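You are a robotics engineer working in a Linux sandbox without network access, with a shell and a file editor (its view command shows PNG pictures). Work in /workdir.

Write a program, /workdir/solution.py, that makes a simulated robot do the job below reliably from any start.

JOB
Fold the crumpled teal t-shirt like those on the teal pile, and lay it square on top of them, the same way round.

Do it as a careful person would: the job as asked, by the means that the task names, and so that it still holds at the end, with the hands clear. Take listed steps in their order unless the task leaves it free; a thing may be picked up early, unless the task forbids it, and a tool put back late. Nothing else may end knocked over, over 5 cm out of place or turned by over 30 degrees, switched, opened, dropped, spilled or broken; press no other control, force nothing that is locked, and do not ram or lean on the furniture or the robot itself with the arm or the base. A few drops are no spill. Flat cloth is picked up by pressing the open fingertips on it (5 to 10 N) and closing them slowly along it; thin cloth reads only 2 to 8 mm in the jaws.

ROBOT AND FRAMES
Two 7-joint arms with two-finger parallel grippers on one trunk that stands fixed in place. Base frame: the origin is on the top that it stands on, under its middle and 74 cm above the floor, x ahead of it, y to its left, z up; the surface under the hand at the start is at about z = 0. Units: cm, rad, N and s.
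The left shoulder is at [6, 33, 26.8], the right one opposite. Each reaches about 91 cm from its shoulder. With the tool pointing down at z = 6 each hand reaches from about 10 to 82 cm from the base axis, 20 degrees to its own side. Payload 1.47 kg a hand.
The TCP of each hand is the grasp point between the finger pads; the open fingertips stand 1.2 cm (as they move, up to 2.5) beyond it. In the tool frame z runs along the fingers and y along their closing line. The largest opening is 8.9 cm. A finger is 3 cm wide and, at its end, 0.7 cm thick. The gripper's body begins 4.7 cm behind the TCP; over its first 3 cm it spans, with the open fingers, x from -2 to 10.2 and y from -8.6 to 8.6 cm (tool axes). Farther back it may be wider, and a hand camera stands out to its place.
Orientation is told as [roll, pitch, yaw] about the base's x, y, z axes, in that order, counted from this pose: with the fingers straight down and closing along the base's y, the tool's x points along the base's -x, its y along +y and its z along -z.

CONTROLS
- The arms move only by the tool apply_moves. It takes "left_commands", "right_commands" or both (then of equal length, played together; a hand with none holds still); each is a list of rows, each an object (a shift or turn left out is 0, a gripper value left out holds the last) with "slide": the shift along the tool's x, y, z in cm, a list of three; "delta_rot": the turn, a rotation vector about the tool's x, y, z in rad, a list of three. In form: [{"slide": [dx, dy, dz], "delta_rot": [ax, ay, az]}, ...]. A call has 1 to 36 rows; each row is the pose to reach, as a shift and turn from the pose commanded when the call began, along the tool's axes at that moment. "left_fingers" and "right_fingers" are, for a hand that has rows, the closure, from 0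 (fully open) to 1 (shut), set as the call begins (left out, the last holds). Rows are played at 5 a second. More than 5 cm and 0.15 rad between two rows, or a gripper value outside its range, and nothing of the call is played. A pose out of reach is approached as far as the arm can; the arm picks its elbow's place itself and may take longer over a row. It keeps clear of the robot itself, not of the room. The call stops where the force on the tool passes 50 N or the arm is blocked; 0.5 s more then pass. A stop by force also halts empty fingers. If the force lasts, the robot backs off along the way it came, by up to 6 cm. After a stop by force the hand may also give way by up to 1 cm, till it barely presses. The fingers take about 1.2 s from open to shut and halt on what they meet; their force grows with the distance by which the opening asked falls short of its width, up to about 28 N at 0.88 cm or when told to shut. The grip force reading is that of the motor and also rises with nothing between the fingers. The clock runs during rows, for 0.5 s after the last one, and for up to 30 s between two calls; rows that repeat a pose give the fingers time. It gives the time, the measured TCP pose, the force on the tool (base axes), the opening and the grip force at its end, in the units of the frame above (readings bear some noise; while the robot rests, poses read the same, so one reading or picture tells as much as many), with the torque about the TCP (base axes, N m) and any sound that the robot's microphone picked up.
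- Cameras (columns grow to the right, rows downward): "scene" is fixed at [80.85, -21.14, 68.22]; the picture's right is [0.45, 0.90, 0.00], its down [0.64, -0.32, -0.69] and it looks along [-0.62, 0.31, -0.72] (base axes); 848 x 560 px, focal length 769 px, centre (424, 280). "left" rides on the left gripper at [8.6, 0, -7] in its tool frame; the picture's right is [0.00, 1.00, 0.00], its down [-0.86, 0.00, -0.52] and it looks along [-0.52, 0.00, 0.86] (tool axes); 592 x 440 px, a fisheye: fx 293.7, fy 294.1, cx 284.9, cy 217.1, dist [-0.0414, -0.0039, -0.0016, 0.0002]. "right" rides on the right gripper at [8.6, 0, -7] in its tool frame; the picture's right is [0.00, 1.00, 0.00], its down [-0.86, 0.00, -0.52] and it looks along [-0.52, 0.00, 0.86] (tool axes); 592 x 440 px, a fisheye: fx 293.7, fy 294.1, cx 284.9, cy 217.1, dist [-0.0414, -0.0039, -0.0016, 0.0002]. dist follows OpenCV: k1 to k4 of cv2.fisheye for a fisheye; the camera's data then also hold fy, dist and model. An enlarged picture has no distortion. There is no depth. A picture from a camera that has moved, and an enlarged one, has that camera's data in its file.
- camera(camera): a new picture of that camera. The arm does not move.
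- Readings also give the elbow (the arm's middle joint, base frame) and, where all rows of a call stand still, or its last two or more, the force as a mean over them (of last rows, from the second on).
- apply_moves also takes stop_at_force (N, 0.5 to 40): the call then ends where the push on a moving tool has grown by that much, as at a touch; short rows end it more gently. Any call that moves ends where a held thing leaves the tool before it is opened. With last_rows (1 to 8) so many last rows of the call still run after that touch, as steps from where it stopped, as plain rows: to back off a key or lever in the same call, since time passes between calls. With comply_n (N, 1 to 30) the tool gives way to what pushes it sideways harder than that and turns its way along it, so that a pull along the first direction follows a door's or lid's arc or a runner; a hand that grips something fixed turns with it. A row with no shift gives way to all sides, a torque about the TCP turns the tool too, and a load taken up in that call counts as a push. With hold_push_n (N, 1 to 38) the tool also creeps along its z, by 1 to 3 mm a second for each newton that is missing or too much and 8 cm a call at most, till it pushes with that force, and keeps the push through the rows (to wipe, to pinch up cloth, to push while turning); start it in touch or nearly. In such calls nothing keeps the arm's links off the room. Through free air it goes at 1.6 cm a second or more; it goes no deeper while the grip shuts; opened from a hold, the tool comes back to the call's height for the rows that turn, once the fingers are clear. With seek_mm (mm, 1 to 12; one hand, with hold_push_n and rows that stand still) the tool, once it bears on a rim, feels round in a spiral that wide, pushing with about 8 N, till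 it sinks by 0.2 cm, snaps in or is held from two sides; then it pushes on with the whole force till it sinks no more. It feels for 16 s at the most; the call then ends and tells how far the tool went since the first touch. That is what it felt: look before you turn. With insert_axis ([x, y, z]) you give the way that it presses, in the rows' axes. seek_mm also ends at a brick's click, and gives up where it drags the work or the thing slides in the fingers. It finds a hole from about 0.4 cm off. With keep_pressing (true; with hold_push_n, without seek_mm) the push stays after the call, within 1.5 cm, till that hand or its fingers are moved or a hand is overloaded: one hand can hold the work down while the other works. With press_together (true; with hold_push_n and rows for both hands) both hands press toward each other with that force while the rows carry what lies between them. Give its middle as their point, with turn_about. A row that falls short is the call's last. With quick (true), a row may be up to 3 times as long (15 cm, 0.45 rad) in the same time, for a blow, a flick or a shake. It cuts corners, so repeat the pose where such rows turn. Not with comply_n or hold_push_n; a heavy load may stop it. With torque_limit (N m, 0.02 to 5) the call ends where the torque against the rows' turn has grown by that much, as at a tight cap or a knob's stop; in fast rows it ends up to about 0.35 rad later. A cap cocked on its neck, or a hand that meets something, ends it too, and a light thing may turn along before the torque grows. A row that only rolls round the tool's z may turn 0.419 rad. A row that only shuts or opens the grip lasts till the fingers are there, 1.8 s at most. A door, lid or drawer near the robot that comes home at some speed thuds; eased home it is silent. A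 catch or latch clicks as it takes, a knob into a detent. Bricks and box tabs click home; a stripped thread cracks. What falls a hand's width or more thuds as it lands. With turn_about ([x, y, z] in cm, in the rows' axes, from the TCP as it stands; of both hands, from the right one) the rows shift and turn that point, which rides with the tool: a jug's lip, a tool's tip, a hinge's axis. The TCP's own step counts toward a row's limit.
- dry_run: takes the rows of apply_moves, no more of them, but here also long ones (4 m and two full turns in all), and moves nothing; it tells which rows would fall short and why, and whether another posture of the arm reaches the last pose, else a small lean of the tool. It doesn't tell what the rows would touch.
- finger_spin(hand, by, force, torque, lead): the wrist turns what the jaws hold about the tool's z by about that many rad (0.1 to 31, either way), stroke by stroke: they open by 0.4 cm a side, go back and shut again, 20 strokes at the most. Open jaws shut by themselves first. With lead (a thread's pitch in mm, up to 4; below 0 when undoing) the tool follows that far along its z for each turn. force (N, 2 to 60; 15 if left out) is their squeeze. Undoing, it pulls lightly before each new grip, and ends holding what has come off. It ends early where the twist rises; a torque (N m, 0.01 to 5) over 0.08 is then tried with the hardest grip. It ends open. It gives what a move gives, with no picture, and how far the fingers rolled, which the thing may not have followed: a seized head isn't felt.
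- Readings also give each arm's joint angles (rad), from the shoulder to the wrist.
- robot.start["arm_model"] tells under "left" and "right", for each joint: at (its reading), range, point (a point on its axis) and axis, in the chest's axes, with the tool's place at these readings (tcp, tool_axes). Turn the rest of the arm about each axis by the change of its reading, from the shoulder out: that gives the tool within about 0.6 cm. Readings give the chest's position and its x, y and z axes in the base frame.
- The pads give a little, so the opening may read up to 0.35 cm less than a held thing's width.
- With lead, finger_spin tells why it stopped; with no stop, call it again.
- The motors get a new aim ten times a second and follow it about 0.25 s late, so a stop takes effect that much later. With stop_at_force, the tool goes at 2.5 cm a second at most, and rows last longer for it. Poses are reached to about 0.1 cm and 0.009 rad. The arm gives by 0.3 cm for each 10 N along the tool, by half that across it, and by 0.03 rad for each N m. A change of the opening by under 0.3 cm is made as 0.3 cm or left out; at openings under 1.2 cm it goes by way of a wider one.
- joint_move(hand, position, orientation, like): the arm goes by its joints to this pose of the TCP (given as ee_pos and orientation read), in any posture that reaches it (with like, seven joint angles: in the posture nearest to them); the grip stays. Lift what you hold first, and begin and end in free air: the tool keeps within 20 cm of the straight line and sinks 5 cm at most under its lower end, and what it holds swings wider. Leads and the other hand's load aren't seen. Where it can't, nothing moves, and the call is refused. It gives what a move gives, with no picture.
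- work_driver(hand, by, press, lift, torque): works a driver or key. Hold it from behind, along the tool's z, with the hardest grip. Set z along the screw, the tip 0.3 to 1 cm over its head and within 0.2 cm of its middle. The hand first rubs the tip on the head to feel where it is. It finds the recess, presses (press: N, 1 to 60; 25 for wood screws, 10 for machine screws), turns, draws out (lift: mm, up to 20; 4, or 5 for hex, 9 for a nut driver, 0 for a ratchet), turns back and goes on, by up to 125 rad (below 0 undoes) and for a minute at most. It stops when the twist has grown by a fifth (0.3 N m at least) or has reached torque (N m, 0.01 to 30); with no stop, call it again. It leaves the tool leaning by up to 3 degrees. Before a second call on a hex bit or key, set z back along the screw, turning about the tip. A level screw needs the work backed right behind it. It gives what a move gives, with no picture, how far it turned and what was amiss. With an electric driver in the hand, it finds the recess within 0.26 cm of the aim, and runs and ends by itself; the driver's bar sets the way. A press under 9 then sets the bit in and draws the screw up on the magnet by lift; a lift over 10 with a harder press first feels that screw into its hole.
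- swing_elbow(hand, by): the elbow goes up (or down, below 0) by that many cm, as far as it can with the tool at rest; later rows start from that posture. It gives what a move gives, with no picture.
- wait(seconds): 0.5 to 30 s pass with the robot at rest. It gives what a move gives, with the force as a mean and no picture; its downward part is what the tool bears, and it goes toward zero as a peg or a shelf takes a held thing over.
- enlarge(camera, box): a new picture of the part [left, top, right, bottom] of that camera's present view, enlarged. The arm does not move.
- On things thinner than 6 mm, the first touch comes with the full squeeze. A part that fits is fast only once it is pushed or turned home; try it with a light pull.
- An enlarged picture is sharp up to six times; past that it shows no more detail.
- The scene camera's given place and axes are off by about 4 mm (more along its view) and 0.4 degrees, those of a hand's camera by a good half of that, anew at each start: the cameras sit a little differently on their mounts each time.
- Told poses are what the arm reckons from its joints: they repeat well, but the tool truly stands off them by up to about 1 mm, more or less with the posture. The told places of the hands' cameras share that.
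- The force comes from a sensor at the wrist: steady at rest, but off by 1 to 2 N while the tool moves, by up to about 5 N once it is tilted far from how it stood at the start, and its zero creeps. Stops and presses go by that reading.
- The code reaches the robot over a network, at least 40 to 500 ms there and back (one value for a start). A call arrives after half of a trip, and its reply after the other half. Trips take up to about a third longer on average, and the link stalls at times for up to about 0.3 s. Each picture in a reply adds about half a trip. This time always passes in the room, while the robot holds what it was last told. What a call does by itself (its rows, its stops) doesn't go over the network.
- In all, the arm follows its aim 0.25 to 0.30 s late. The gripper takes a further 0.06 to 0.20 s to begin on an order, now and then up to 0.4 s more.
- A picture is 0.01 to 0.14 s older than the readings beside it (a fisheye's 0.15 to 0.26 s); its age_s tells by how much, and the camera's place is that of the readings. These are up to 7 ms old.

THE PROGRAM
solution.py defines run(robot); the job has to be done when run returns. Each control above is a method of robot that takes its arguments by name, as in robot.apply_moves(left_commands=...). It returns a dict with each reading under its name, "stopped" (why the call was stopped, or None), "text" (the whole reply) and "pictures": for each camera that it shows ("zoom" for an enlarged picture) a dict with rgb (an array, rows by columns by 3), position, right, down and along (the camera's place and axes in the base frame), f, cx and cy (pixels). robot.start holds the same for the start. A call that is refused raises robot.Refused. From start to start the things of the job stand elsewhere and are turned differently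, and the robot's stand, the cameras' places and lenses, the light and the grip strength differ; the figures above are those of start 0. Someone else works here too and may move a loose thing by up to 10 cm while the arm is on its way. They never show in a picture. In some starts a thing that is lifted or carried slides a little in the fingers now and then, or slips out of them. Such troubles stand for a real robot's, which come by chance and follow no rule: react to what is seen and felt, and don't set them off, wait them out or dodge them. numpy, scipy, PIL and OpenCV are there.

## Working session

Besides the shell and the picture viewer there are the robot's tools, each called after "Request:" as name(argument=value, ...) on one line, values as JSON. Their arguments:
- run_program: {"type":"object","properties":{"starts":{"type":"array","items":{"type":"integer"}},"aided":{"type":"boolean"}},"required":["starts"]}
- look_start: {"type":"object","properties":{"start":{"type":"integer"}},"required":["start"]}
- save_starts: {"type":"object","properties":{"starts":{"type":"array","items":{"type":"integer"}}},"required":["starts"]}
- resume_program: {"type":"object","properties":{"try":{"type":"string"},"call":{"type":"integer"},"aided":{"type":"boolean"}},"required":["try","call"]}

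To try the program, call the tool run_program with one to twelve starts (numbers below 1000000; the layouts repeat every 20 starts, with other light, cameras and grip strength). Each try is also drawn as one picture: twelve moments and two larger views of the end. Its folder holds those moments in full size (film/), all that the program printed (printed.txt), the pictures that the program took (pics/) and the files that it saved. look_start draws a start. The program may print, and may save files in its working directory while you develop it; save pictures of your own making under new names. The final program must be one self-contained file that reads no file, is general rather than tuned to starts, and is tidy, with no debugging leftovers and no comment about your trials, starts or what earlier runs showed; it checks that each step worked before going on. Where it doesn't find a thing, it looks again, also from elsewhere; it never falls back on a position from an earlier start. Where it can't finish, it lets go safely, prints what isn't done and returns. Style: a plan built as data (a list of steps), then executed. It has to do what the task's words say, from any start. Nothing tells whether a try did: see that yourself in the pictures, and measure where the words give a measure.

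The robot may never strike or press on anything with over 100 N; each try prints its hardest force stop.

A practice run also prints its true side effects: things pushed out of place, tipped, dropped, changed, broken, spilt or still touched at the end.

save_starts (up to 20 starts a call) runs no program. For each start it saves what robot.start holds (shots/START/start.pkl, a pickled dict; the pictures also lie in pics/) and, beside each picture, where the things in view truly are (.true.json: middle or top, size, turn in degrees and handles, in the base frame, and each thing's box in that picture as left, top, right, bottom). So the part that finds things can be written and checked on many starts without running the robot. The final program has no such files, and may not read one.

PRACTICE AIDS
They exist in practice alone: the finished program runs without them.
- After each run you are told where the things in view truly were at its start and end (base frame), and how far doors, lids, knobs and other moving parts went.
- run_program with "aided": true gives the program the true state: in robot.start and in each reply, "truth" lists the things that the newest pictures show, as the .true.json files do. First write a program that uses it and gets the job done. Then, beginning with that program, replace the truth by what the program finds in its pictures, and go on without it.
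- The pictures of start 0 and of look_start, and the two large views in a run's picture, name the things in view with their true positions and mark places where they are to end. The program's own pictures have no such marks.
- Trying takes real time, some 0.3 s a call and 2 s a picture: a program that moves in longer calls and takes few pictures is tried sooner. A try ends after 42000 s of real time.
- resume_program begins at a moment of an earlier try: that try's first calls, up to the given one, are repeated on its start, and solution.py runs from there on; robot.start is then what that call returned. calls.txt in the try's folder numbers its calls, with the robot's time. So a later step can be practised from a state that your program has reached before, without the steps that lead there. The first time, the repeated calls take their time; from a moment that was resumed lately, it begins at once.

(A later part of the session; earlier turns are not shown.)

View /workdir/w/o.jpg

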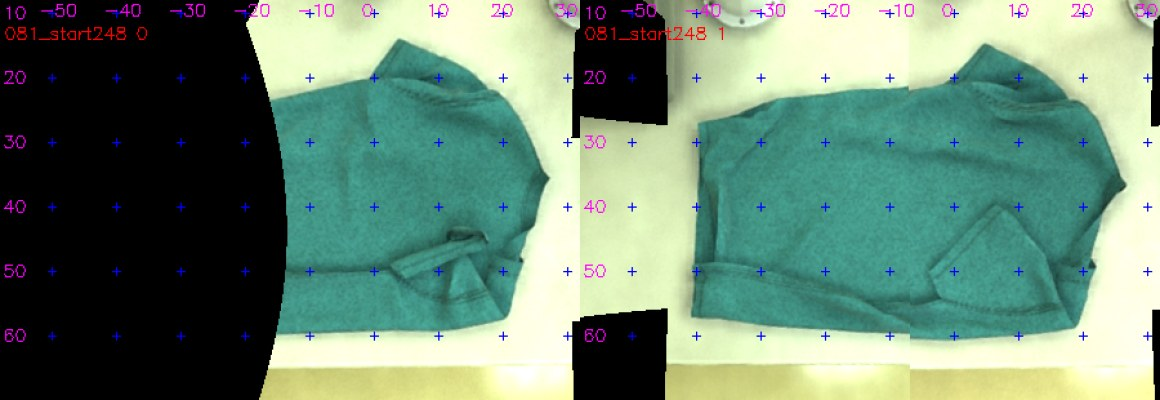

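```bash
cd /workdir; ls; wc -l src/*.py w/v.py w/e.py; cat mk.sh; cat w/v.py; cat w/e.py
```

```text
mk.sh
pics
runs
shots
solution.py
src
src_039
src_042
src_054
src_060
src_foldend
start0
w
   23 src/a_head.py
  145 src/b_poses.py
  258 src/c_arms.py
  141 src/d_see.py
   25 src/dev0.py
  120 src/e_read.py
  482 src/f_job.py
    9 w/v.py
   11 w/e.py
 1214 total
cd /workdir; cat src/[a-z]_*.py src/dev0.py w/v.py w/e.py > solution.py; python3 -m pyflakes solution.py 2>/dev/null; python3 -c "import ast;ast.parse(open('solution.py').read())"
def vary():
    pass
def again(job):
    job.twist = -1.7
    return [Move(spreading(job), rest=2)]
def resume2(job):
    job.packet = None; job.arms.holding = set(HANDS)
    PLAN[:] = [Stage("x", [check_hang, again], attempts=1)] + PLAN[2:5]
    PLAN[1].attempts = PLAN[-1].attempts = 1
LAY = {1: (42, 35), 4: (47, 50), 7: (47, 35), 8: (42, 50), 16: (42, 50), 19: (42, 50), 11: (42, 45), 12: (37, 45), 18: (47, 50)}
def say(text):
    print("SAY", text); builtins.print(text[:150])
def resume(job):
    c = np.array(LAY.get(START % 20, (47, 45)), float)
    job.pile = Pile(Frame(c + (0.4, 0), BASE.u), 35.3, 28.2, 3.5, Frame(c + (0.8, 0), BASE.u)); job.bench = Frame(np.array([min(43.5, c[0] + 6), min(c[1] - 19.4, 26)]), BASE.u)
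    resume2(job)
real_run = run
def run(robot):
    np.set_printoptions(precision=2, suppress=True, legacy="1.25")
    vary(); real_run(Spy(robot))
```

```bash
cd /workdir; cat src/f_job.py
```

```text
# ------------------------------------------------------------------ the job
SEARCH = [((45, 34), (45, -14)), ((65, 35), (60, -10)), ((30, 55), (30, -45)), ((55, 60), (55, -45))]
SHIRT_LENGTH = 67
DESCENT = [(60, 0.3), (50, 0.3), (38, 0.3), (24, 0.3), (23, 0.1), (22, -0.1), (14, -0.05), (2.5, 0)]
P = dict(clear=2.9, keep=1, flap=10.5, back=17.2, depth=0.7, out=8.0, far_cuff=16.2, far_hem=15.7, tau=0.3, tau2=0.0, h2=40, off=dict(left=1.2, right=-0.8), grip=(12.4, 12), lift=18, let=4, tilt2=0.3, ahead=0.022, label=-1.6, over=0.42, flip=3.5, half=11.7, open=6, spin=0.785, stretch=0.7, drag=1.05, stop=24.5, sweeps=[[(-3, -8), (-3, 8), (-7, -8), (-7, 8)], [(-5, -10), (-5, 0), (-5, 10)]], push=4, behind=1.1, pin=0.9, outside=0.8, drop=27, tilt=0.35, turn=-1, run=9.5, deep=10.2, hem_in=0.6, hem_side=2.0, hem_jaw=3.6, hem_lean=0.1, brush=1.5, unskew=[(24, 1), (23, 0.33), (22, -0.33), (14, -0.17)], low=1.7, stroke=4.5, scene=False)


class Job:
    """What is known of the pile and the shirt."""

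    def __init__(self, robot):
        self.arms = Arms(robot)
        self.pile = self.bench = self.blob = self.flat = None
        self.attempt = 0

    def see_pile(self, pile):
        """Measure the pile from two places above it."""
        for _ in range(3):
            frame = Frame(pile.frame.origin, pile.frame.u * np.sign(pile.frame.u[0]))
            pics = [self.arms.look({"left": frame.place(a, 4)}, frame)[0] for a in (-5, 5)]
            top = np.median(relief(pics, frame.origin, 7, 1.5)[1])
            view = TopView(pics, top - 0.5)
            blobs = [blob for blob in view.blobs() if blob.print_area > 20]
            if blobs:
                blob = min(blobs, key=lambda blob: np.linalg.norm(blob.middle - frame.origin))
                pile = Pile.of(blob, top)
                pile.label = view.label(pile.frame.origin, (self.pile or pile).frame.u)
                if blob.whole:
                    xy, heights = relief(pics, pile.label.place(-11, 0), 10, 0.8)
                    pile.collar = np.percentile(heights[(abs(pile.label.local(xy) - (-11, 0)) < (2.5, 8)).all(-1)], 80)
                    print("collar height %.1f top %.1f" % (pile.collar, top))
                    save_pics("pile%03d" % self.arms.robot.n, pics)
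                    return pile
        raise Trouble("the pile could not be measured")

    def see_shirt(self, middle, half, z=0.6):
        """Look down on both ends of the shirt; look further afield if it isn't wholly in view."""
        frame, pics = self.bench, []
        for attempt in range(len(SEARCH) + 2):
            pics += self.arms.look({hand: middle + SIDE[hand] * (half + 5 * (attempt % 3)) * frame.v for hand in HANDS}, frame)
            blobs = TopView(pics, z).blobs(self.pile)
            if blobs and blobs[0].whole:
                self.blob = blobs[0]
                save_pics("look%03d" % self.arms.robot.n, pics)
                return self.blob
            middle = blobs[0].middle if blobs else np.mean(SEARCH[attempt % len(SEARCH)], 0)
        raise Trouble("the shirt was not found")

    def collar_end(self, view, low, high):
        """The part of the shirt that lies between two corners on the bench."""
        places = self.bench.local(view.xy)
        view.teal &= ((low < places) & (places < high)).all(-1)
        blobs = view.blobs(self.pile)
        if not blobs:
            raise Trouble("the collar does not show")
        return blobs[0]

    def see_flat(self, length, z=0.6):
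        middle = (self.flat.frame.place(-15, -length / 2) if self.flat else self.bench.place(-2, -length / 2))
        self.flat = Flat(self.see_shirt(middle, max(length / 2 - 10, 10), z), self.bench)
        return self.flat


def survey(job):
    """Find the pile and the heap, and choose the place beside the pile where the folding is done."""
    pics = []
    for hand in HANDS:
        job.arms.unwind(hand)
    for spots in SEARCH:
        pics += job.arms.look(dict(zip(HANDS, np.array(spots, float))), BASE)
        blobs = sorted(TopView(pics, 2).blobs(), key=lambda blob: -blob.print_area * blob.fill)
        if len(blobs) > 1 and blobs[0].print_area > 40:
            break
    else:
        raise Trouble("the pile and the shirt were not both found")
    pile = job.pile = job.see_pile(Pile.of(blobs[0], 2))
    job.height = job.arms.feel("left", xyz(pile.frame.place(-8, 0), pile.top + 1.8), pile.frame.axes("left"))
    print("felt", job.height)
    job.blob = max(blobs[1:], key=lambda blob: blob.area)
    robot = pile.frame.local(BASE.origin)
    job.bench = Frame(pile.frame.place(min(robot[0] + 43.5, pile.length / 2 - 12),
                                       min(robot[1] + 26, -pile.width / 2 - 5.5)), pile.frame.u)
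    print("pile", pile, "bench", job.bench)
    return []


def take_cuff(job):
    arms, bench = job.arms, job.bench
    heap = Heap(job.see_shirt(job.blob.middle, 12))
    pics = []
    for a, b in ((5, 0), (0, 2), (-5, 0)):
        spots = {"left": heap.cuff + a * bench.u + b * bench.v}
        arms.hover(spots if pics else {**spots, "right": heap.hem - 30 * bench.v}, bench, 26)
        pics.append(arms.close_up("left", xyz(heap.cuff, 5), 9))
    if not job.blob.still_in(arms.picture("left")):
        raise Trouble("the shirt has been moved")
    crest, uphill, height = sleeve_crest(pics, heap.cuff)
    print("cuff", heap.cuff, crest, height, "hem", heap.hem)
    job.heap = heap
    axes = closing_along("left", unit(uphill + 1.7 * heap.inward))
    return [Pinch({"left": (crest + 0.3 * uphill, axes)}, 4.0, height - P["depth"], deeper=0.5, thinnest=0.13, thickest=0.38, shirt=job.blob),
            Move({"left": [tips_at("left", xyz(crest, height + 6), axes),
                           tips_at("left", xyz(crest - 16 * bench.u + 4 * bench.v, 17.5), axes)]})]


def take_hem(job):
    heap = job.heap
    return [Pinch({"right": (heap.hem, closing_along("right", heap.inward))}, 4.4, 0.3)]


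def spreading(job):
    """The hands' ways that lift the cuff till the collar swings free, and only then spread the side."""
    stations = {"left": [(-6, -12, 62, job.twist), (-6, -6, 62, job.twist), (-10, 6, 61, job.twist)],
                "right": [(6, -28, 20), (-6, -42, 35), (-10, -44.5, 69)]}
    return {hand: [holding_up(hand, job.bench, *station) for station in stations[hand]] for hand in HANDS}


def hang(job):
    arms, bench, job.twist = job.arms, job.bench, -1.3
    first = {"left": xyz(bench.place(-8, -12), 32), "right": xyz(arms.tips("right")[:2] - 4 * bench.v, 8)}
    return [Move({hand: [tips_at(hand, first[hand], arms.pose(hand)[1])] + way for hand, way in spreading(job).items()}, rest=2),
            Tauten(0.55)]


def hang_again(job):
    """After a bad lay-out, lift the shirt once more with the cuff twisted further."""
    if not job.attempt:
        return []
    job.twist = -1.7
    first = {"left": (0, -10, 38), "right": (4, -50, 18)}
    return [Move({hand: [holding_up(hand, job.bench, *first[hand])] + way for hand, way in spreading(job).items()}, rest=2)]


def span_of(arms):
    return np.linalg.norm(arms.tips("left") - arms.tips("right"))


def check_hang(job):
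    job.span = span_of(job.arms)
    print("span", job.span)
    if not 48 < job.span < 62:
        raise Trouble("the shirt does not hang by one side")


def holding_up(hand, bench, a, b, height, twist=0):
    """The pose of a hand that holds the shirt up; high up it leans toward the other one."""
    axes = lean(turn(UP * twist) @ bench.axes(hand), -SIDE[hand] * bench.v, np.clip((height - 35) / 45, 0, 0.7))
    return tips_at(hand, xyz(bench.place(a, b), height), axes)


def descent(bench, ends, stations, nearest, twist=0):
    """Ways that roll the hanging shirt out on the table till the hands are at their ends.

    Each station is the left hand's height and a skew. With a skew, the collar's end comes down
    first and hangs in under its hand. The left hand's twist holds the shoulder open till it lies.
    """
    ways = {hand: [] for hand in HANDS}
    for left, skew in stations:
        way = np.array([np.cos(skew), -np.sin(skew)])
        heights = left, max(left + (ends["right"] - ends["left"]) @ way, 2.5)
        for hand, height, limit, turned in zip(HANDS, heights, nearest, (twist * np.interp(left, [14, 24], [0, 1]), 0)):
            a, b = ends[hand] - P["drag"] * height * way
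            ways[hand].append(holding_up(hand, bench, max(a, limit), b, height, turned))
    return ways


def lay_out(job):
    """Lay the shirt down away from the robot, and raise the side that the hands hold."""
    bench, span, out = job.bench, job.span - 1, P["out"]
    job.ends = {"left": np.array([32.3, -10.8]), "right": np.array([32.3 - out, -10.8 - np.sqrt(span ** 2 - out ** 2)])}
    down = descent(bench, job.ends, DESCENT, bench.local(BASE.origin)[0] + np.array([23, 16]), job.twist)
    return [Move({hand: down[hand][:1] for hand in HANDS}, rest=2),
            Move({hand: down[hand][1:] for hand in HANDS}),
            Move({hand: way[:4] for hand, way in over_far_side(job, P["far_cuff"], 0).items()}, step=3, rest=1)]


def over_far_side(job, crease, tilt):
    """The hands' arcs over the far side's crease, which lies so far across the bench at the shoulder."""
    bench, creases = job.bench, {"left": crease, "right": P["far_hem"]}
    return {hand: arc(hand, bench.place(a, b), bench.place(2 * creases[hand] - a, b), bench.axes(hand), tilt, (2, 2))
            for hand, (a, b) in job.ends.items()}


def find_crease(job):
    """Place the far side's crease by the collar's near tip, and check that its far tip lies open."""
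    pics = [job.arms.picture("left")]
    save_pics("mid%03d" % job.arms.robot.n, pics)
    outline = job.bench.local(job.collar_end(TopView(pics, 0.6, shut=True), (-16, -15), (13, 10)).outline)
    near, far = topmost(outline, -16, -2), topmost(outline, 3, 10)
    job.crease = np.clip(20.4 + near @ (0.6, 0.8), 12.5, 18.5)
    print("collar at", near, far, job.crease)
    if near[1] - far[1] > 2.5:
        raise Flaw("a shoulder lies folded over")


def fold_far_side(job):
    ways = over_far_side(job, job.crease, 0.35)
    return [Move({hand: way[4:] for hand, way in ways.items()}, step=3), Release(("left",) if P["keep"] else HANDS)]


def see_shoulders(job):
    pics = job.arms.look({"left": job.bench.place(0, -10)}, job.bench)
    save_pics("look%03d" % job.arms.robot.n, pics)
    job.flat = Flat(job.collar_end(TopView(pics, 0.6), (-40, -35), (25, 10)), job.bench)
    tell(job.flat)


def take_far_side(job):
    """Pinch the folded side at the shoulder, and at the hem unless its corner is still held; curls fall out as it hangs."""
    flat, bench, arms = job.flat, job.bench, job.arms
    frame = flat.frame
    hem, shoulder = flat.ends(-2)
    places = {"left": frame.place(-1.2, shoulder - 2), "right": frame.place(-1.2, hem + 3 + 4.5 * (job.attempt > P["keep"]))}
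    spots = {hand: (place, lean(frame.axes(hand), -frame.u, 0.15)) for hand, place in places.items()}
    job.shoulder, job.flap = shoulder - 2 - flat.top, 0
    if "right" in arms.holding:
        places["right"], job.flap = arms.tips("right")[:2], P["flap"]
    ends = side_ends(job, np.linalg.norm(places["left"] - places["right"]) - 1.5)
    return [Pinch(spots, 4.4, 0.0, thinnest=0.3, inward=-frame.u, shirt=flat.blob),
            Move(descent(bench, ends, [(10, 0), (33, 0), (P["h2"], 0)], (-21, -21)), rest=4), Tauten(0.55, (0.5, 0.5))]


def side_ends(job, span):
    return {"left": np.array([13, job.shoulder]), "right": np.array([13 + job.flap, job.shoulder - np.sqrt(span ** 2 - job.flap ** 2)])}


def lay_again(job):
    """Lay the shirt down; a hem corner that is held is folded in again."""
    bench, ends = job.bench, side_ends(job, span_of(job.arms) - 0.5)
    down = descent(bench, ends, [(38, 0), (32, 0), (22, 0), (12, 0)], (-21, -21))
    for hand in HANDS:
        down[hand].append(tips_at(hand, xyz(bench.place(*ends[hand]), 1.5), lean(bench.axes(hand), -bench.u, 0.5)))
    if not job.flap:
        return [Move(down), Release()]
    corner, axes = bench.place(*ends["right"]), bench.axes("right")
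    down["right"][-1] = tips_at("right", xyz(corner - 2 * bench.u, 3), axes)
    return [Move(down), Move({"right": arc("right", corner, corner - P["back"] * bench.u, axes, 0.35, (2, 2))[1:]}, step=3), Release()]


def see_spread(job):
    job.flat = None
    tell(job.see_flat(66))


def check_face_down(job):
    see_spread(job)
    flat = job.flat
    if not 56 < flat.length < 74 or flat.blob.print_area > 10 or np.ptp(flat.sides(flat.top - 35)) < 32:
        raise Trouble("the shirt does not lie spread out face down")


def check_laid(job):
    check_face_down(job)
    if job.flat.top - np.median([job.flat.ends(a)[0] for a in range(-30, -2)]) < SHIRT_LENGTH - 2.5:
        raise Flaw("the hem is curled")


def tell(flat):
    print("flat", flat.frame, "len %.1f" % flat.length, "med %.1f" % (flat.top - np.median([flat.ends(a)[0] for a in range(-20, -2)])), "collar", flat.neck(), flat.collar(), "sides", [np.round(flat.sides(b), 1).tolist() for b in np.arange(-6, flat.end, -9)])


def fold_near_side(job):
    """Pinch the near shoulder and hem corner, and fold that side over so that the collar is in the middle."""
    flat = job.flat
    frame = flat.frame
    collar = flat.collar()
    job.width = np.clip(-2 * collar, job.pile.width - 1, job.pile.width + 0.7)
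    corner = flat.sides(flat.end + 4)[0]
    places = {"left": (collar - 21, flat.ends(collar - 21)[1] - 2.5), "right": (corner + 1.2, flat.ends(corner + 2)[0] + 2.5)}
    print("near", places, "width", job.width)
    spots, over = {}, {}
    for hand, (a, b) in places.items():
        spots[hand] = frame.place(a, b), lean(frame.axes(hand), frame.u, 0.1)
        b += SIDE[hand] * P["stretch"]
        over[hand] = arc(hand, frame.place(a, b), frame.place(-2 * (job.width + P["off"][hand]) - a, b), frame.axes(hand), 0.4, (0.8, 1.5), 0.7)
    return [Pinch(spots, 4.4, 0.1, shirt=flat.blob), Move(over, step=2.5), Release()]


def fold_sleeve(job):
    """Turn in what the near sleeve sticks out beyond the side."""
    flat = job.flat
    frame = flat.frame
    side = -job.width
    cuff = flat.sticking_out(side)
    print("cuff", cuff, "side", side)
    if cuff is None:
        return []
    start, end = frame.place(*cuff), frame.place(flat.collar() + P["flip"], flat.top - 17)
    return [Pinch({"left": (start, lean(frame.axes("left"), frame.u, 0.1))}, 4.0, 0.1, shirt=flat.blob),
            Move({"left": arc("left", start, end, frame.axes("left"), 0.4, (1, 2.5), 0.6)}, step=3), Release(("left",))]


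def check_strip(job):
    flat = job.see_flat(66)
    tell(flat)
    if abs(np.ptp(flat.sides(flat.end + 10)) - job.width) > 6:
        raise Trouble("the sides are not folded in")


def check_sleeve(job):
    check_strip(job)
    if job.flat.sticking_out(-job.width) is not None:
        raise Flaw("a sleeve sticks out")


def bring_hem_nearer(job):
    """Make a pleat across the strip, so that the left hand reaches its hem; folding the hem up pulls it out again."""
    flat = job.flat
    frame = flat.frame
    carry, upright_hand = 9, astride("left", frame.v, 0.1)
    while carry < 24 and strain("left", xyz(frame.place(2 - job.width, flat.end + carry - 1), TIPS), upright_hand) > ARM:
        carry += 1
    print("carry", carry); job.carry = carry
    spots, above, over, b = {}, {}, {}, flat.end + min(19, 26 - carry / 2)
    for hand, side in zip(HANDS, flat.sides(b)):
        start = frame.place(side + 1.2 * SIDE[hand], b)
        spots[hand] = start, lean(frame.axes(hand), SIDE[hand] * frame.u, 0.1)
        above[hand] = [tips_at(hand, xyz(start + SIDE[hand] * (4 * frame.v - 2 * frame.u), 18), frame.axes(hand))]
        over[hand] = arc(hand, start, start + carry * frame.v, frame.axes(hand), 0, (1, 2.5), 0.8)
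    return [Move(above, 4.4),
            Pinch(spots, 4.4, 0.0, shirt=flat.blob), Move(over, step=3), Release()]


def astride(hand, forward, tilt):
    """Tool axes for holding an edge that lies square to a level direction, leaning that way."""
    return lean(upright(heading(forward) + np.pi / 2 + (0.2 if hand == "right" else 0)), forward, tilt)


def shoulder_places(flat):
    """For each hand, the point on the strip's shoulder seam where it is to be held."""
    centre = np.mean([flat.sides(flat.top - b) for b in (9, 14, 19)])
    across = {hand: centre - SIDE[hand] * P["half"] for hand in HANDS}
    return {hand: flat.frame.place(a, flat.ends(a)[1]) for hand, a in across.items()}


def fold_up_hem(job):
    """Pinch the strip's hem corners and carry them to just short of its shoulders."""
    flat, arms = job.flat, job.arms
    frame = flat.frame
    job.pile = job.see_pile(job.pile)
    arms.unwind("left", [-0.4, -0.3, -0.2, 2.0, 0.0, 1.4, -2.0])
    arms.unwind("right")
    spots, over = {}, {}
    for (hand, seam), side in zip(shoulder_places(flat).items(), flat.sides(flat.end + 4)):
        start = frame.place(side + P["hem_side"] * SIDE[hand], flat.ends(side + 2 * SIDE[hand])[0] + P["hem_in"])
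        end = frame.place(frame.local(seam)[0], flat.top - P["deep"])
        axes = astride(hand, frame.v, 0)
        spots[hand] = start, lean(axes, frame.v, P["hem_lean"])
        over[hand] = arc(hand, start, end, axes, 0.65 if hand == "left" else 0.1, (1, 4), 30 / np.linalg.norm(end - start))[:-1]
        over[hand] += [tips_at(hand, xyz(end, z), axes) for z in (3.5, 1.3)]
    approach = {"left": [tips_at("left", xyz(spots["left"][0] + 35 * frame.v, 22), frame.axes("left"))],
                "right": [tips_at("right", xyz(spots["right"][0], 22), frame.axes("right"))]}
    return [Move(approach, 4.4), Pinch(spots, P["hem_jaw"], 0.0, thinnest=0.13, inward=0.5 * frame.v, shirt=flat.blob), Move(over, step=3.5, rest=1), Peek()]


def holding_shoulders(stations):
    """Both hands' ways through (place between the hands, height, level direction faced, forward lean)."""
    return {hand: [tips_at(hand, xyz(centre + SIDE[hand] * P["half"] * left_of(forward), height), astride(hand, forward, tilt))
                   for centre, height, forward, tilt in stations] for hand in HANDS}


def lift_packet(job):
    """Gather the shoulders in beside the hem, lift the packet, and turn it to hang face forward over the pile."""
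    flat, pile = job.flat, job.pile
    u, v = pile.frame.u, flat.frame.v
    seams = shoulder_places(flat)
    pins = {hand: flat.frame.place(flat.frame.local(seam)[0], flat.top - P["deep"]) for hand, seam in seams.items()}
    jaw = min(max((seams[hand] - pins[hand]) @ v for hand in HANDS) + P["outside"], WIDEST)
    middle, above = sum(pins.values()) / 2, pile.frame.place(0, -3)
    print("pins", pins, "seams", seams, "jaw", jaw)
    stations = [(middle - 2 * v, 10, v, 0), (middle - 8 * v, 24, v, 0), (middle - 10 * v + 3 * u, 35, unit(3 * v + u), 0),
                ((middle + above) / 2 + 2 * u, 37, unit(v + 3 * u), 0), (above, 37, u, 0.2)]
    return [Gather({hand: (pin, astride(hand, v, 0)) for hand, pin in pins.items()}, v, jaw), Peek(), Move(holding_shoulders(stations), rest=3)]


def over_pile(job, path):
    """The hands' ways through (distance short of the pile's fold, height above its top, forward lean)."""
    pile = job.pile
    frame = Frame(pile.frame.place(pile.length / 2, 0), pile.frame.u)
    stations = []
    for short, height, tilt in path:
        while not reaches("right", xyz(frame.place(-short, -P["half"]), pile.top + height), astride("right", frame.u, tilt)):
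            short += 0.25
        stations.append((frame.place(-short, 0), pile.top + height, frame.u, tilt))
    return holding_shoulders(stations)


def lay_down_packet(job):
    """Swing the packet's fold out over the pile's far end, and draw it back as it is laid down."""
    u, drop, stop, tilt = job.pile.frame.u, P["drop"], P["stop"], P["tilt"]
    out = over_pile(job, [(P["turn"], drop + 3, 0.4)])
    start = {hand: [(tcp - xyz(P["run"] * u, 0), axes)] for hand, [(tcp, axes)] in out.items()}
    swing = {hand: [(tcp - sink * UP, axes) for sink in (0, 4.5, 9)] for hand, [(tcp, axes)] in out.items()}
    return [Move(start, rest=8), Move(swing, step=4.8), Peek(),
            Move(over_pile(job, [(stop - 17, 16.5, 0.3), (stop - 10, 11, 0.3), (stop - 4, 6.5, tilt), (stop, 3, tilt)]), step=3), Peek(),
            Release(opening=6), Peek()]


def draw_shoulders(job):
    """Take the shoulders alone and draw them back till the print lies over the pile's; the fold rolls up to the pile's end."""
    frame, label = job.pile.frame, job.packet.label
    u, (a, b) = frame.u, P["grip"]
    spots, ways = {}, {}
    for hand, side in SIDE.items():
        seen = frame.local(label.place(-a, side * b))[0]
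        grip = min(seen, job.pile.length / 2 - P["stop"] - P["clear"])
        start, end = frame.place(grip, side * b), frame.place(P["label"] - a + grip - seen, side * (b + 0.2))
        spots[hand] = start - 2.4 * u, astride(hand, u, 0.15)
        path = [(start, 4, 0.15)] + [(end + P["ahead"] * h ** 2 * u, h, P["tilt2"]) for h in np.linspace(P["lift"], P["let"], 4)]
        ways[hand] = [tips_at(hand, xyz(place, job.height + z), astride(hand, u, tilt)) for place, z, tilt in path]
    return [Move({hand: [tips_at(hand, xyz(place, 22), axes)] for hand, (place, axes) in spots.items()}, 4.8),
            Pinch(spots, 4.8, job.height + P["over"], deeper=0.05, inward=2 * u, rake=True), Peek(), Move(ways, step=2), Release(opening=5.5)]


def see_packet(job):
    job.arms.move({"right": [(xyz(job.bench.place(-5, -20), 30), astride("right", job.pile.frame.u, 0))]})
    job.packet = job.see_pile(job.pile)
    lab = job.packet.label
    print("label", job.pile.frame.local(lab.origin) - job.pile.frame.local(job.pile.label.origin), "%.1f" % np.degrees(heading(lab.u) - heading(job.pile.frame.u)))
    truth(job.arms.robot, "packet")


class Peek:
    def do(self, arms):
        arms.robot.camera(camera="left")
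        if P["scene"]: arms.robot.camera(camera="right"); arms.robot.camera(camera="scene")
        truth(arms.robot, "peek")


@dataclass
class Stage:
    """A part of the job. Its functions look, check, or return the steps that the arms take next."""
    name: str
    parts: list
    look_again: object = None                  # before a new attempt that follows a mishap
    attempts: int = 3

    def do(self, job):
        for job.attempt in range(self.attempts):
            try:
                for part in self.parts:
                    print("==", part.__name__)
                    job.arms.run(part(job) or [])
                return
            except Flaw as flaw:
                say(f"{self.name}: {flaw}")
            except Trouble as trouble:
                if job.attempt == self.attempts - 1:
                    raise
                say(f"{self.name}: {trouble}")
                job.arms.put_back()
                if self.look_again:
                    self.look_again(job)


PLAN = [
    Stage("find the pile and the shirt", [survey]),
    Stage("hang the shirt up by one side", [take_cuff, take_hem, hang, check_hang]),
    Stage("lay it out face down", [hang_again, lay_out, find_crease]),
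    Stage("fold the far side in", [fold_far_side, lambda job: (see_shoulders if P["keep"] else see_spread)(job)], attempts=1),
    Stage("hang it smooth", [take_far_side, lay_again, check_laid], see_spread),
    Stage("fold the near side in", [fold_near_side, check_strip], check_face_down),
    Stage("turn the sleeve in", [fold_sleeve, check_sleeve], check_strip),
    Stage("bring the hem within reach", [bring_hem_nearer, check_strip], check_strip),
    Stage("fold the hem up", [fold_up_hem], check_strip),
    Stage("lay the shirt on the pile", [lift_packet, lay_down_packet, see_packet], attempts=1),
    Stage("draw it square", [draw_shoulders, see_packet], see_packet),
]


def run(robot):
    job = Job(robot)
    if robot.start["t"] > 1: resume(job)
    for done, stage in enumerate(PLAN):
        try:
            stage.do(job)
            truth(robot)
        except (Trouble, robot.Refused) as trouble:
            say(f"Gave up: {trouble}. Not done: " + "; ".join(stage.name for stage in PLAN[done:]) + ".")
            job.arms.withdraw()
            return
    print("end", job.packet)
```

```bash
cd /workdir; cat src/a_head.py src/b_poses.py src/c_arms.py
```

```text
"""Fold the crumpled teal t-shirt and lay it square on the teal pile.

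The shirt is hung up by a cuff and the hem corner below it, and laid face down beside the pile.
Both sides are folded in and the hem is folded up. The packet is then lifted by its fold, which
turns it face up as it is laid on the pile. Lengths are in cm, in the base frame.
"""
from contextlib import suppress
from dataclasses import dataclass

import cv2
import numpy as np
from scipy.ndimage import map_coordinates
from scipy.spatial.transform import Rotation


class Trouble(Exception):
    """A step did not work."""


class Flaw(Trouble):
    """A step worked, but not neatly."""


# ------------------------------------------------------------------ poses
HANDS = ("left", "right")
SIDE = {"left": 1, "right": -1}
SHOULDER = {hand: np.array([6.0, 33.0 * side, 26.8]) for hand, side in SIDE.items()}
EASY_POSTURE = {"left": [0.5, -0.4, -0.1, 2.1, 0.2, 1.3, -1.2], "right": [0.2, -0.4, -0.2, 2.1, 0.0, 1.5, -1.5]}
DOWN = np.diag([-1.0, 1.0, -1.0])              # the tool's axes at zero roll, pitch and yaw
UP = np.array([0.0, 0.0, 1.0])
CAMERA = np.array([8.6, 0.0, -7.0])            # in the tool frame
WIDEST = 8.9
TIPS = 2.5                                     # shut fingertips beyond the TCP
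WRIST = 24.7                                   # behind the TCP
ARM = 62.5                                     # from shoulder to wrist, nearly straight
HAND_BALLS = np.array([[0, 0, 0, 3], [0, 3, -8, 4.5], [0, -3, -8, 4.5], [*CAMERA, 2.3], [0, 0, -17, 5.5]])


def unit(v):
    return np.asarray(v, float) / np.linalg.norm(v)


def left_of(v):
    return np.array([-v[1], v[0]])


def heading(v):
    return np.arctan2(v[1], v[0])


def xyz(xy, z):
    return np.array([xy[0], xy[1], z], float)


def turn(rotvec):
    return Rotation.from_rotvec(rotvec).as_matrix()


def upright(yaw):
    return turn(UP * yaw) @ DOWN


def closing_along(hand, line):
    """Upright axes whose fingers close along a level line, in the range that the wrist likes."""
    yaw = (heading(line) - np.pi / 2) * SIDE[hand] % np.pi
    return upright(yaw * SIDE[hand])


def lean(axes, toward, angle):
    """Tip the fingers toward a level direction."""
    return turn(np.cross(unit(xyz(toward, 0)), UP) * angle) @ axes


def strain(hand, tcp, axes):
    """How far from the shoulder the wrist has to be for this pose."""
    way = tcp - WRIST * axes[:, 2] - SHOULDER[hand]
    along = way @ axes[:, 2]
    return np.hypot(along, np.linalg.norm(way - along * axes[:, 2]) - 7.6)


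def tips_at(hand, point, axes, toward=None):
    """The pose with the shut fingertips at a point, leaning as far as the arm's reach demands."""
    toward = point - SHOULDER[hand] if toward is None else toward
    for angle in np.arange(0, 1.31, 0.02):
        leaning = lean(axes, toward, angle)
        tcp = point - TIPS * leaning[:, 2]
        if strain(hand, tcp, leaning) <= ARM:
            break
    for arm, shoulder in SHOULDER.items():
        room = 25 if arm == hand else 16
        while tcp[2] < 22 and np.linalg.norm((tcp - WRIST * leaning[:, 2] - shoulder)[:2]) < room and leaning[2, 2] < -0.8:
            leaning = lean(leaning, shoulder - point, 0.02)
            tcp = point - TIPS * leaning[:, 2]
    return tcp, leaning


def reaches(hand, point, axes):
    return strain(hand, *tips_at(hand, point, axes)) <= ARM


def arc(hand, start, end, axes, tilt, z, rise=0.8, spin=0.0):
    """Poses that swing the fingertips over a fold line; z holds the first and last height."""
    radius, way = np.linalg.norm(end - start) / 2, []
    for part in np.linspace(0, 1, 9)[1:]:
        place = start + (end - start) * (1 - np.cos(np.pi * part)) / 2
        height = np.interp(part, [0, 0.5], z) + rise * radius * np.sin(np.pi * part)
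        way.append(tips_at(hand, xyz(place, height), lean(turn(UP * spin * min(1, 2 * part)) @ axes, start - end, tilt * part ** 0.5)))
    return way


def tips_beyond(opening):
    return np.interp(opening, [2.7, 4.0, 5.3, 7.1, WIDEST], [TIPS, 2.4, 2.25, 1.85, 1.2])


def pinch_pose(hand, xy, axes, opening, floor):
    """The pose with the open fingertips astride a place and the lowest of them at a height."""
    sideways = left_of(axes[:2, 1])
    sideways = sideways * np.sign(sideways @ (xy - SHOULDER[hand][:2]))
    _, axes = tips_at(hand, xyz(xy, floor + 0.5), axes, sideways)
    drop = abs(axes[2, 1]) * (opening / 2 + 0.5) + abs(axes[2, 0]) * 1.2
    return xyz(xy, floor + drop) - tips_beyond(opening) * axes[:, 2], axes


def rows_through(starts, ways, step):
    """Cut each hand's way into equally many rows that are short enough to be played."""
    rows = {hand: [starts[hand]] for hand in ways}
    for goals in zip(*ways.values()):
        legs = {}
        for hand, (tcp, axes) in zip(ways, goals):
            here, now = rows[hand][-1]
            legs[hand] = here, now, tcp - here, Rotation.from_matrix(axes @ now.T).as_rotvec()
        count = max(max(np.linalg.norm(shift) / step, np.linalg.norm(spin) / 0.13) for _, _, shift, spin in legs.values())
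        for part in np.linspace(0, 1, int(count) + 2)[1:]:
            for hand, (here, now, shift, spin) in legs.items():
                rows[hand].append((here + shift * part, turn(spin * part) @ now))
    return {hand: way[1:] for hand, way in rows.items()}


def hand_gap(one, other):
    """The free space between two hands in these poses."""
    a, b = (tcp + HAND_BALLS[:, :3] @ axes.T for tcp, axes in (one, other))
    return (np.linalg.norm(a[:, None] - b, axis=2) - HAND_BALLS[:, 3] - HAND_BALLS[:, 3:]).min()


@dataclass
class Frame:
    """Level axes on the table: u across the shirt, v along it toward its collar."""
    origin: np.ndarray
    u: np.ndarray

    @property
    def v(self):
        return left_of(self.u)

    def place(self, a, b):
        return self.origin + a * self.u + b * self.v

    def local(self, xy):
        return (xy - self.origin) @ np.column_stack([self.u, self.v])

    def axes(self, hand):
        """Upright, closing along u, with the camera on the side of the other hand."""
        return upright(heading(self.u) + SIDE[hand] * np.pi / 2)


BASE = Frame(np.zeros(2), np.array([1.0, 0.0]))


# ------------------------------------------------------------------ arms
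class Arms:
    """The robot's controls in terms of base-frame poses, with a watch on what the hands hold."""

    def __init__(self, robot):
        self.robot = robot
        self.state = robot.start
        self.holding = set()
        self.trail = []                        # both hands' poses since the cloth was taken

    def pose(self, hand):
        angles = self.state[hand + "_orientation"]
        return np.array(self.state[hand + "_ee_pos"], float), Rotation.from_euler("xyz", angles).as_matrix() @ DOWN

    def tips(self, hand):
        tcp, axes = self.pose(hand)
        return tcp + TIPS * axes[:, 2]

    def has_cloth(self, hand):
        return self.state[hand + "_gripper_width"] > 0.02

    def play(self, rows, opening=None, **call):
        """One call of apply_moves; rows maps hands to lists of poses."""
        poses = [rows.get(hand) or [self.pose(hand)] * max(map(len, rows.values())) for hand in HANDS]
        gap_now = hand_gap(*map(self.pose, HANDS))
        if min(map(hand_gap, *poses)) < min(0.5, gap_now - 0.1):
            raise Trouble("the hands would meet")
        for hand, way in rows.items():
            tcp, axes = self.pose(hand)
            call[hand + "_commands"] = [{"slide": (axes.T @ (p - tcp)).tolist(),
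                                         "delta_rot": Rotation.from_matrix(axes.T @ r).as_rotvec().tolist()} for p, r in way]
            if opening is not None:
                call[hand + "_fingers"] = 1 - opening / WIDEST
        self.trail = self.trail + [tuple(map(self.pose, HANDS))] if self.holding else []
        self.state = self.robot.apply_moves(**call)
        if self.holding and not self.state["stopped"]:
            self.trail += list(zip(*poses))[1::2]
        lost = {hand for hand in self.holding if not self.has_cloth(hand)}
        self.holding -= lost
        if lost:
            raise Trouble("the cloth slipped out of the " + " and ".join(sorted(lost)) + " hand")
        if self.state["stopped"]:
            raise Trouble("a move was stopped: " + str(self.state["stopped"]))

    def move(self, ways, opening=None, step=4.5, rest=0):
        """Take the hands through their lists of poses; a row that falls short is passed over."""
        misses = 0
        while True:
            rows = rows_through({hand: self.pose(hand) for hand in ways}, ways, step)
            rows = {hand: way + way[-1:] * rest for hand, way in rows.items()}
            count = len(next(iter(rows.values())))
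            self.play({hand: way[:36] for hand, way in rows.items()}, opening)
            done = min(count, 36)
            if "out of reach" in self.state["text"]:
                misses += 1
                off = np.max([[np.linalg.norm(p - self.pose(hand)[0]) for p, _ in way[:36]] for hand, way in rows.items()], 0)
                done = len(off) - np.argmin(off[::-1])
                if off.min() > 3 or misses > 5:
                    raise Trouble("a pose is out of reach")
            if done >= count - rest:
                return
            ways = {hand: way[done:count - rest] for hand, way in rows.items()}
            opening, step = None, step + 0.1

    def grip(self, hands, opening, rows):
        self.play({hand: [self.pose(hand)] * rows for hand in hands}, opening)

    def put_back(self):
        """Carry what is still held back the way it came, let go, and raise the hands."""
        held, self.holding = self.holding, set()
        if held and self.trail:
            self.move(dict(zip(HANDS, zip(*self.trail[::-1]))))
        Release(opening=5).do(self)

    def withdraw(self):
        """End with empty hands clear of the work, as far as the arms still can."""
        for step in (self.put_back, lambda: self.grip(HANDS, WIDEST, 4), lambda: self.unwind("left"), lambda: self.unwind("right")):
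            with suppress(Trouble, self.robot.Refused):
                step()

    def unwind(self, hand, posture=None):
        """Raise an empty hand and take it by its joints to an easy posture, if the other arm leaves room."""
        tcp, axes = self.pose(hand)
        way = tcp[:2] - SHOULDER[hand][:2]
        place = SHOULDER[hand][:2] + unit(way) * np.clip(np.linalg.norm(way), 35, 55)
        with suppress(Trouble, self.robot.Refused):
            if tcp[2] < 24:
                self.move({hand: [(xyz(tcp, 26), axes)]})
            self.state = self.robot.joint_move(hand=hand, position=[*place, 32.0], like=posture or EASY_POSTURE[hand],
                                               orientation=[0, 0, SIDE[hand] * np.pi / 2])

    def awkward(self, hand):
        joints = self.state[hand + "_joint angles"]
        return abs(joints[1]) > 1.2 or abs(joints[2]) > 1.2 or abs(joints[4]) > 1.6 or not 0 < joints[5] < 2.6

    def feel(self, hand, point, axes):
        """The height of what lies a little below a point."""
        self.move({hand: [tips_at(hand, point + rise * UP, axes) for rise in (8, 0)]}, 0)
        self.play({hand: [self.pose(hand)] * 20}, hold_push_n=4)
        height = self.tips(hand)[2] + 0.1
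        self.move({hand: [tips_at(hand, point + 15 * UP, axes)]})
        return height

    def picture(self, hand):
        return self.robot.camera(camera=hand)["pictures"][hand]

    def close_up(self, hand, point, half):
        """An enlarged picture of what lies within `half` of a point."""
        whole = self.picture(hand)
        u, v = project(whole, point)
        size = half * whole["f"] / np.linalg.norm(point - whole["position"])
        box = np.clip([u - size, v - size, u + size, v + size], 0, whole["rgb"].shape[1::-1] * 2)
        return self.robot.enlarge(camera=hand, box=box.astype(int).tolist())["pictures"]["zoom"]

    def hover(self, spots, frame, height=38):
        """Hold the open hands' cameras over places on the table, as near as they reach."""
        ways = {}
        for hand, spot in spots.items():
            if self.awkward(hand):
                self.unwind(hand)
            axes = lean(frame.axes(hand), -SIDE[hand] * frame.v, 0.35)
            tcp = xyz(spot - (axes @ CAMERA)[:2], height)
            while strain(hand, tcp, axes) > ARM - 1:
                tcp = tcp - xyz(unit((tcp - SHOULDER[hand])[:2]), 0)
            ways[hand] = [(tcp, axes)]
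        self.move(ways, WIDEST, rest=1)

    def look(self, spots, frame):
        self.hover(spots, frame)
        return [self.picture(hand) for hand in spots]

    def run(self, steps):
        for step in steps:
            step.do(self)


@dataclass
class Move:
    """Take the hands through lists of poses."""
    ways: dict
    opening: float = None
    step: float = 4.5
    rest: int = 0

    def do(self, arms):
        arms.move(self.ways, self.opening, self.step, self.rest)


@dataclass
class Pinch:
    """Come down on the cloth and shut the fingers, again if they catch too little or too much."""
    spots: dict                                # hand: (place, tool axes)
    opening: float
    floor: float = 0.05                        # the height of the lowest fingertip
    deeper: float = 0.15
    thinnest: float = 0.0
    thickest: float = 2.0
    inward: tuple = (0, 0)                     # the way to more cloth
    rake: bool = False                         # the finger on that side stays in place
    shirt: object = None                       # as it was seen; it must still lie there

    def do(self, arms):
        floor, further = dict.fromkeys(self.spots, self.floor), 0
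        for attempt in range(4):
            opening = self.opening + 2 * further
            poses = {hand: pinch_pose(hand, xy + np.multiply(self.inward, further), axes, opening, floor[hand])
                     for hand, (xy, axes) in self.spots.items() if hand not in arms.holding}
            if attempt:
                arms.grip(poses, 4, 1)
            arms.move({hand: [(tcp + 5 * UP, axes)] for hand, (tcp, axes) in poses.items()}, opening, rest=1)
            if self.shirt and not all(self.shirt.still_in(arms.picture(hand)) for hand in poses):
                raise Trouble("the shirt has been moved")
            arms.play({hand: [(tcp + rise * UP, axes) for rise in (2.5, 0)] for hand, (tcp, axes) in poses.items()}, stop_at_force=20)
            rise = max(0, tips_beyond(4.4) - tips_beyond(opening))
            closing = np.minimum(np.arange(1, opening * 0.67 + 3) / (opening * 0.67), 1)
            shift = xyz(unit(self.inward), 0) * opening / 2 if self.rake else 0
            arms.play({hand: [(tcp + rise * min(1, 2 * part) * UP + part * shift, axes) for part in closing]
                       for hand, (tcp, axes) in poses.items()}, 0)
            weak = [hand for hand in poses if arms.has_cloth(hand) and arms.state[hand + "_grip_force"] < 15]
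            if weak:
                arms.grip(weak, 0, 3)
            for hand in poses:
                width = arms.state[hand + "_gripper_width"]
                if not arms.has_cloth(hand):
                    floor[hand] -= self.deeper
                elif self.thinnest < width < self.thickest or attempt == 3:
                    arms.holding.add(hand)
                elif width >= self.thickest:
                    floor[hand] += 0.7 * self.deeper
            if arms.holding >= set(self.spots):
                return
            further = min(further + (1 if self.thinnest else 0.25), 2)
        raise Trouble("the fingers did not catch the cloth")


@dataclass
class Gather:
    """Add the cloth that lies ahead to what the hands hold: one finger pins, the other reaches out and draws in."""
    pins: dict                                 # hand: (place, tool axes)
    ahead: np.ndarray
    opening: float

    def poses(self, openings, slope, floor):
        """The hands' poses at these openings; the reaching finger is at the floor when wide open, the pinning one higher by the slope."""
        ways = {}
        for hand, (place, axes) in self.pins.items():
            tcp, axes = pinch_pose(hand, place + self.ahead * self.opening / 2, lean(axes, -self.ahead, slope / self.opening), self.opening, floor)
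            ways[hand] = [(tcp - xyz(self.ahead * (self.opening - max(w, 0.9)) / 2, 0) - (tips_beyond(w) - tips_beyond(self.opening)) * axes[:, 2], axes)
                          for w in openings]
        return ways

    def do(self, arms):
        held = {hand: arms.state[hand + "_gripper_width"] for hand in self.pins}
        openings = np.clip(np.arange(1.5, self.opening + 4.5, 1.5), 0, self.opening)
        for floor in (0, -0.15, -0.3):
            arms.holding.clear()
            for opening in np.linspace(0, self.opening, 5)[1:]:
                arms.move(self.poses([opening], -1.6, P["pin"]), opening)
            arms.play(rows_through({hand: arms.pose(hand) for hand in HANDS}, self.poses([self.opening], P["pin"], floor), 1), stop_at_force=20)
            arms.move(self.poses(self.opening - openings, P["pin"], floor), 0)
            arms.grip(HANDS, 0, 3)
            if all(arms.state[hand + "_gripper_width"] > width + 0.1 for hand, width in held.items()):
                arms.holding.update(self.pins)
                return
        raise Trouble("the shoulders were not caught")


@dataclass
class Tauten:
    """Draw the hands apart till the pull of the cloth between them has grown by so much."""
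    pull: float
    shares: tuple = (1, 1)                     # cm a step, for the left and the right hand
    most: int = 8

    def do(self, arms):
        line = unit(xyz(arms.pose("left")[0] - arms.pose("right")[0], 0))
        pulls = []
        for _ in range(self.most):
            pulls.append(np.subtract(arms.state["right_ft_force"], arms.state["left_ft_force"]) @ line / 2)
            if pulls[-1] - min(pulls) > self.pull:
                return
            arms.move({hand: [(arms.pose(hand)[0] + SIDE[hand] * share * line, arms.pose(hand)[1])]
                       for hand, share in zip(HANDS, self.shares)})


@dataclass
class Release:
    """Open the fingers a little, draw them out of the cloth and rise."""
    hands: tuple = HANDS
    opening: float = 3.1

    def do(self, arms):
        arms.holding -= set(self.hands)
        arms.grip(self.hands, self.opening, 2 if self.opening < 4 else 4)
        poses = {hand: arms.pose(hand) for hand in self.hands}
        arms.move({hand: [(tcp - 4 * axes[:, 2] + rise * UP, axes) for rise in (0.5, 8)] for hand, (tcp, axes) in poses.items()})
```

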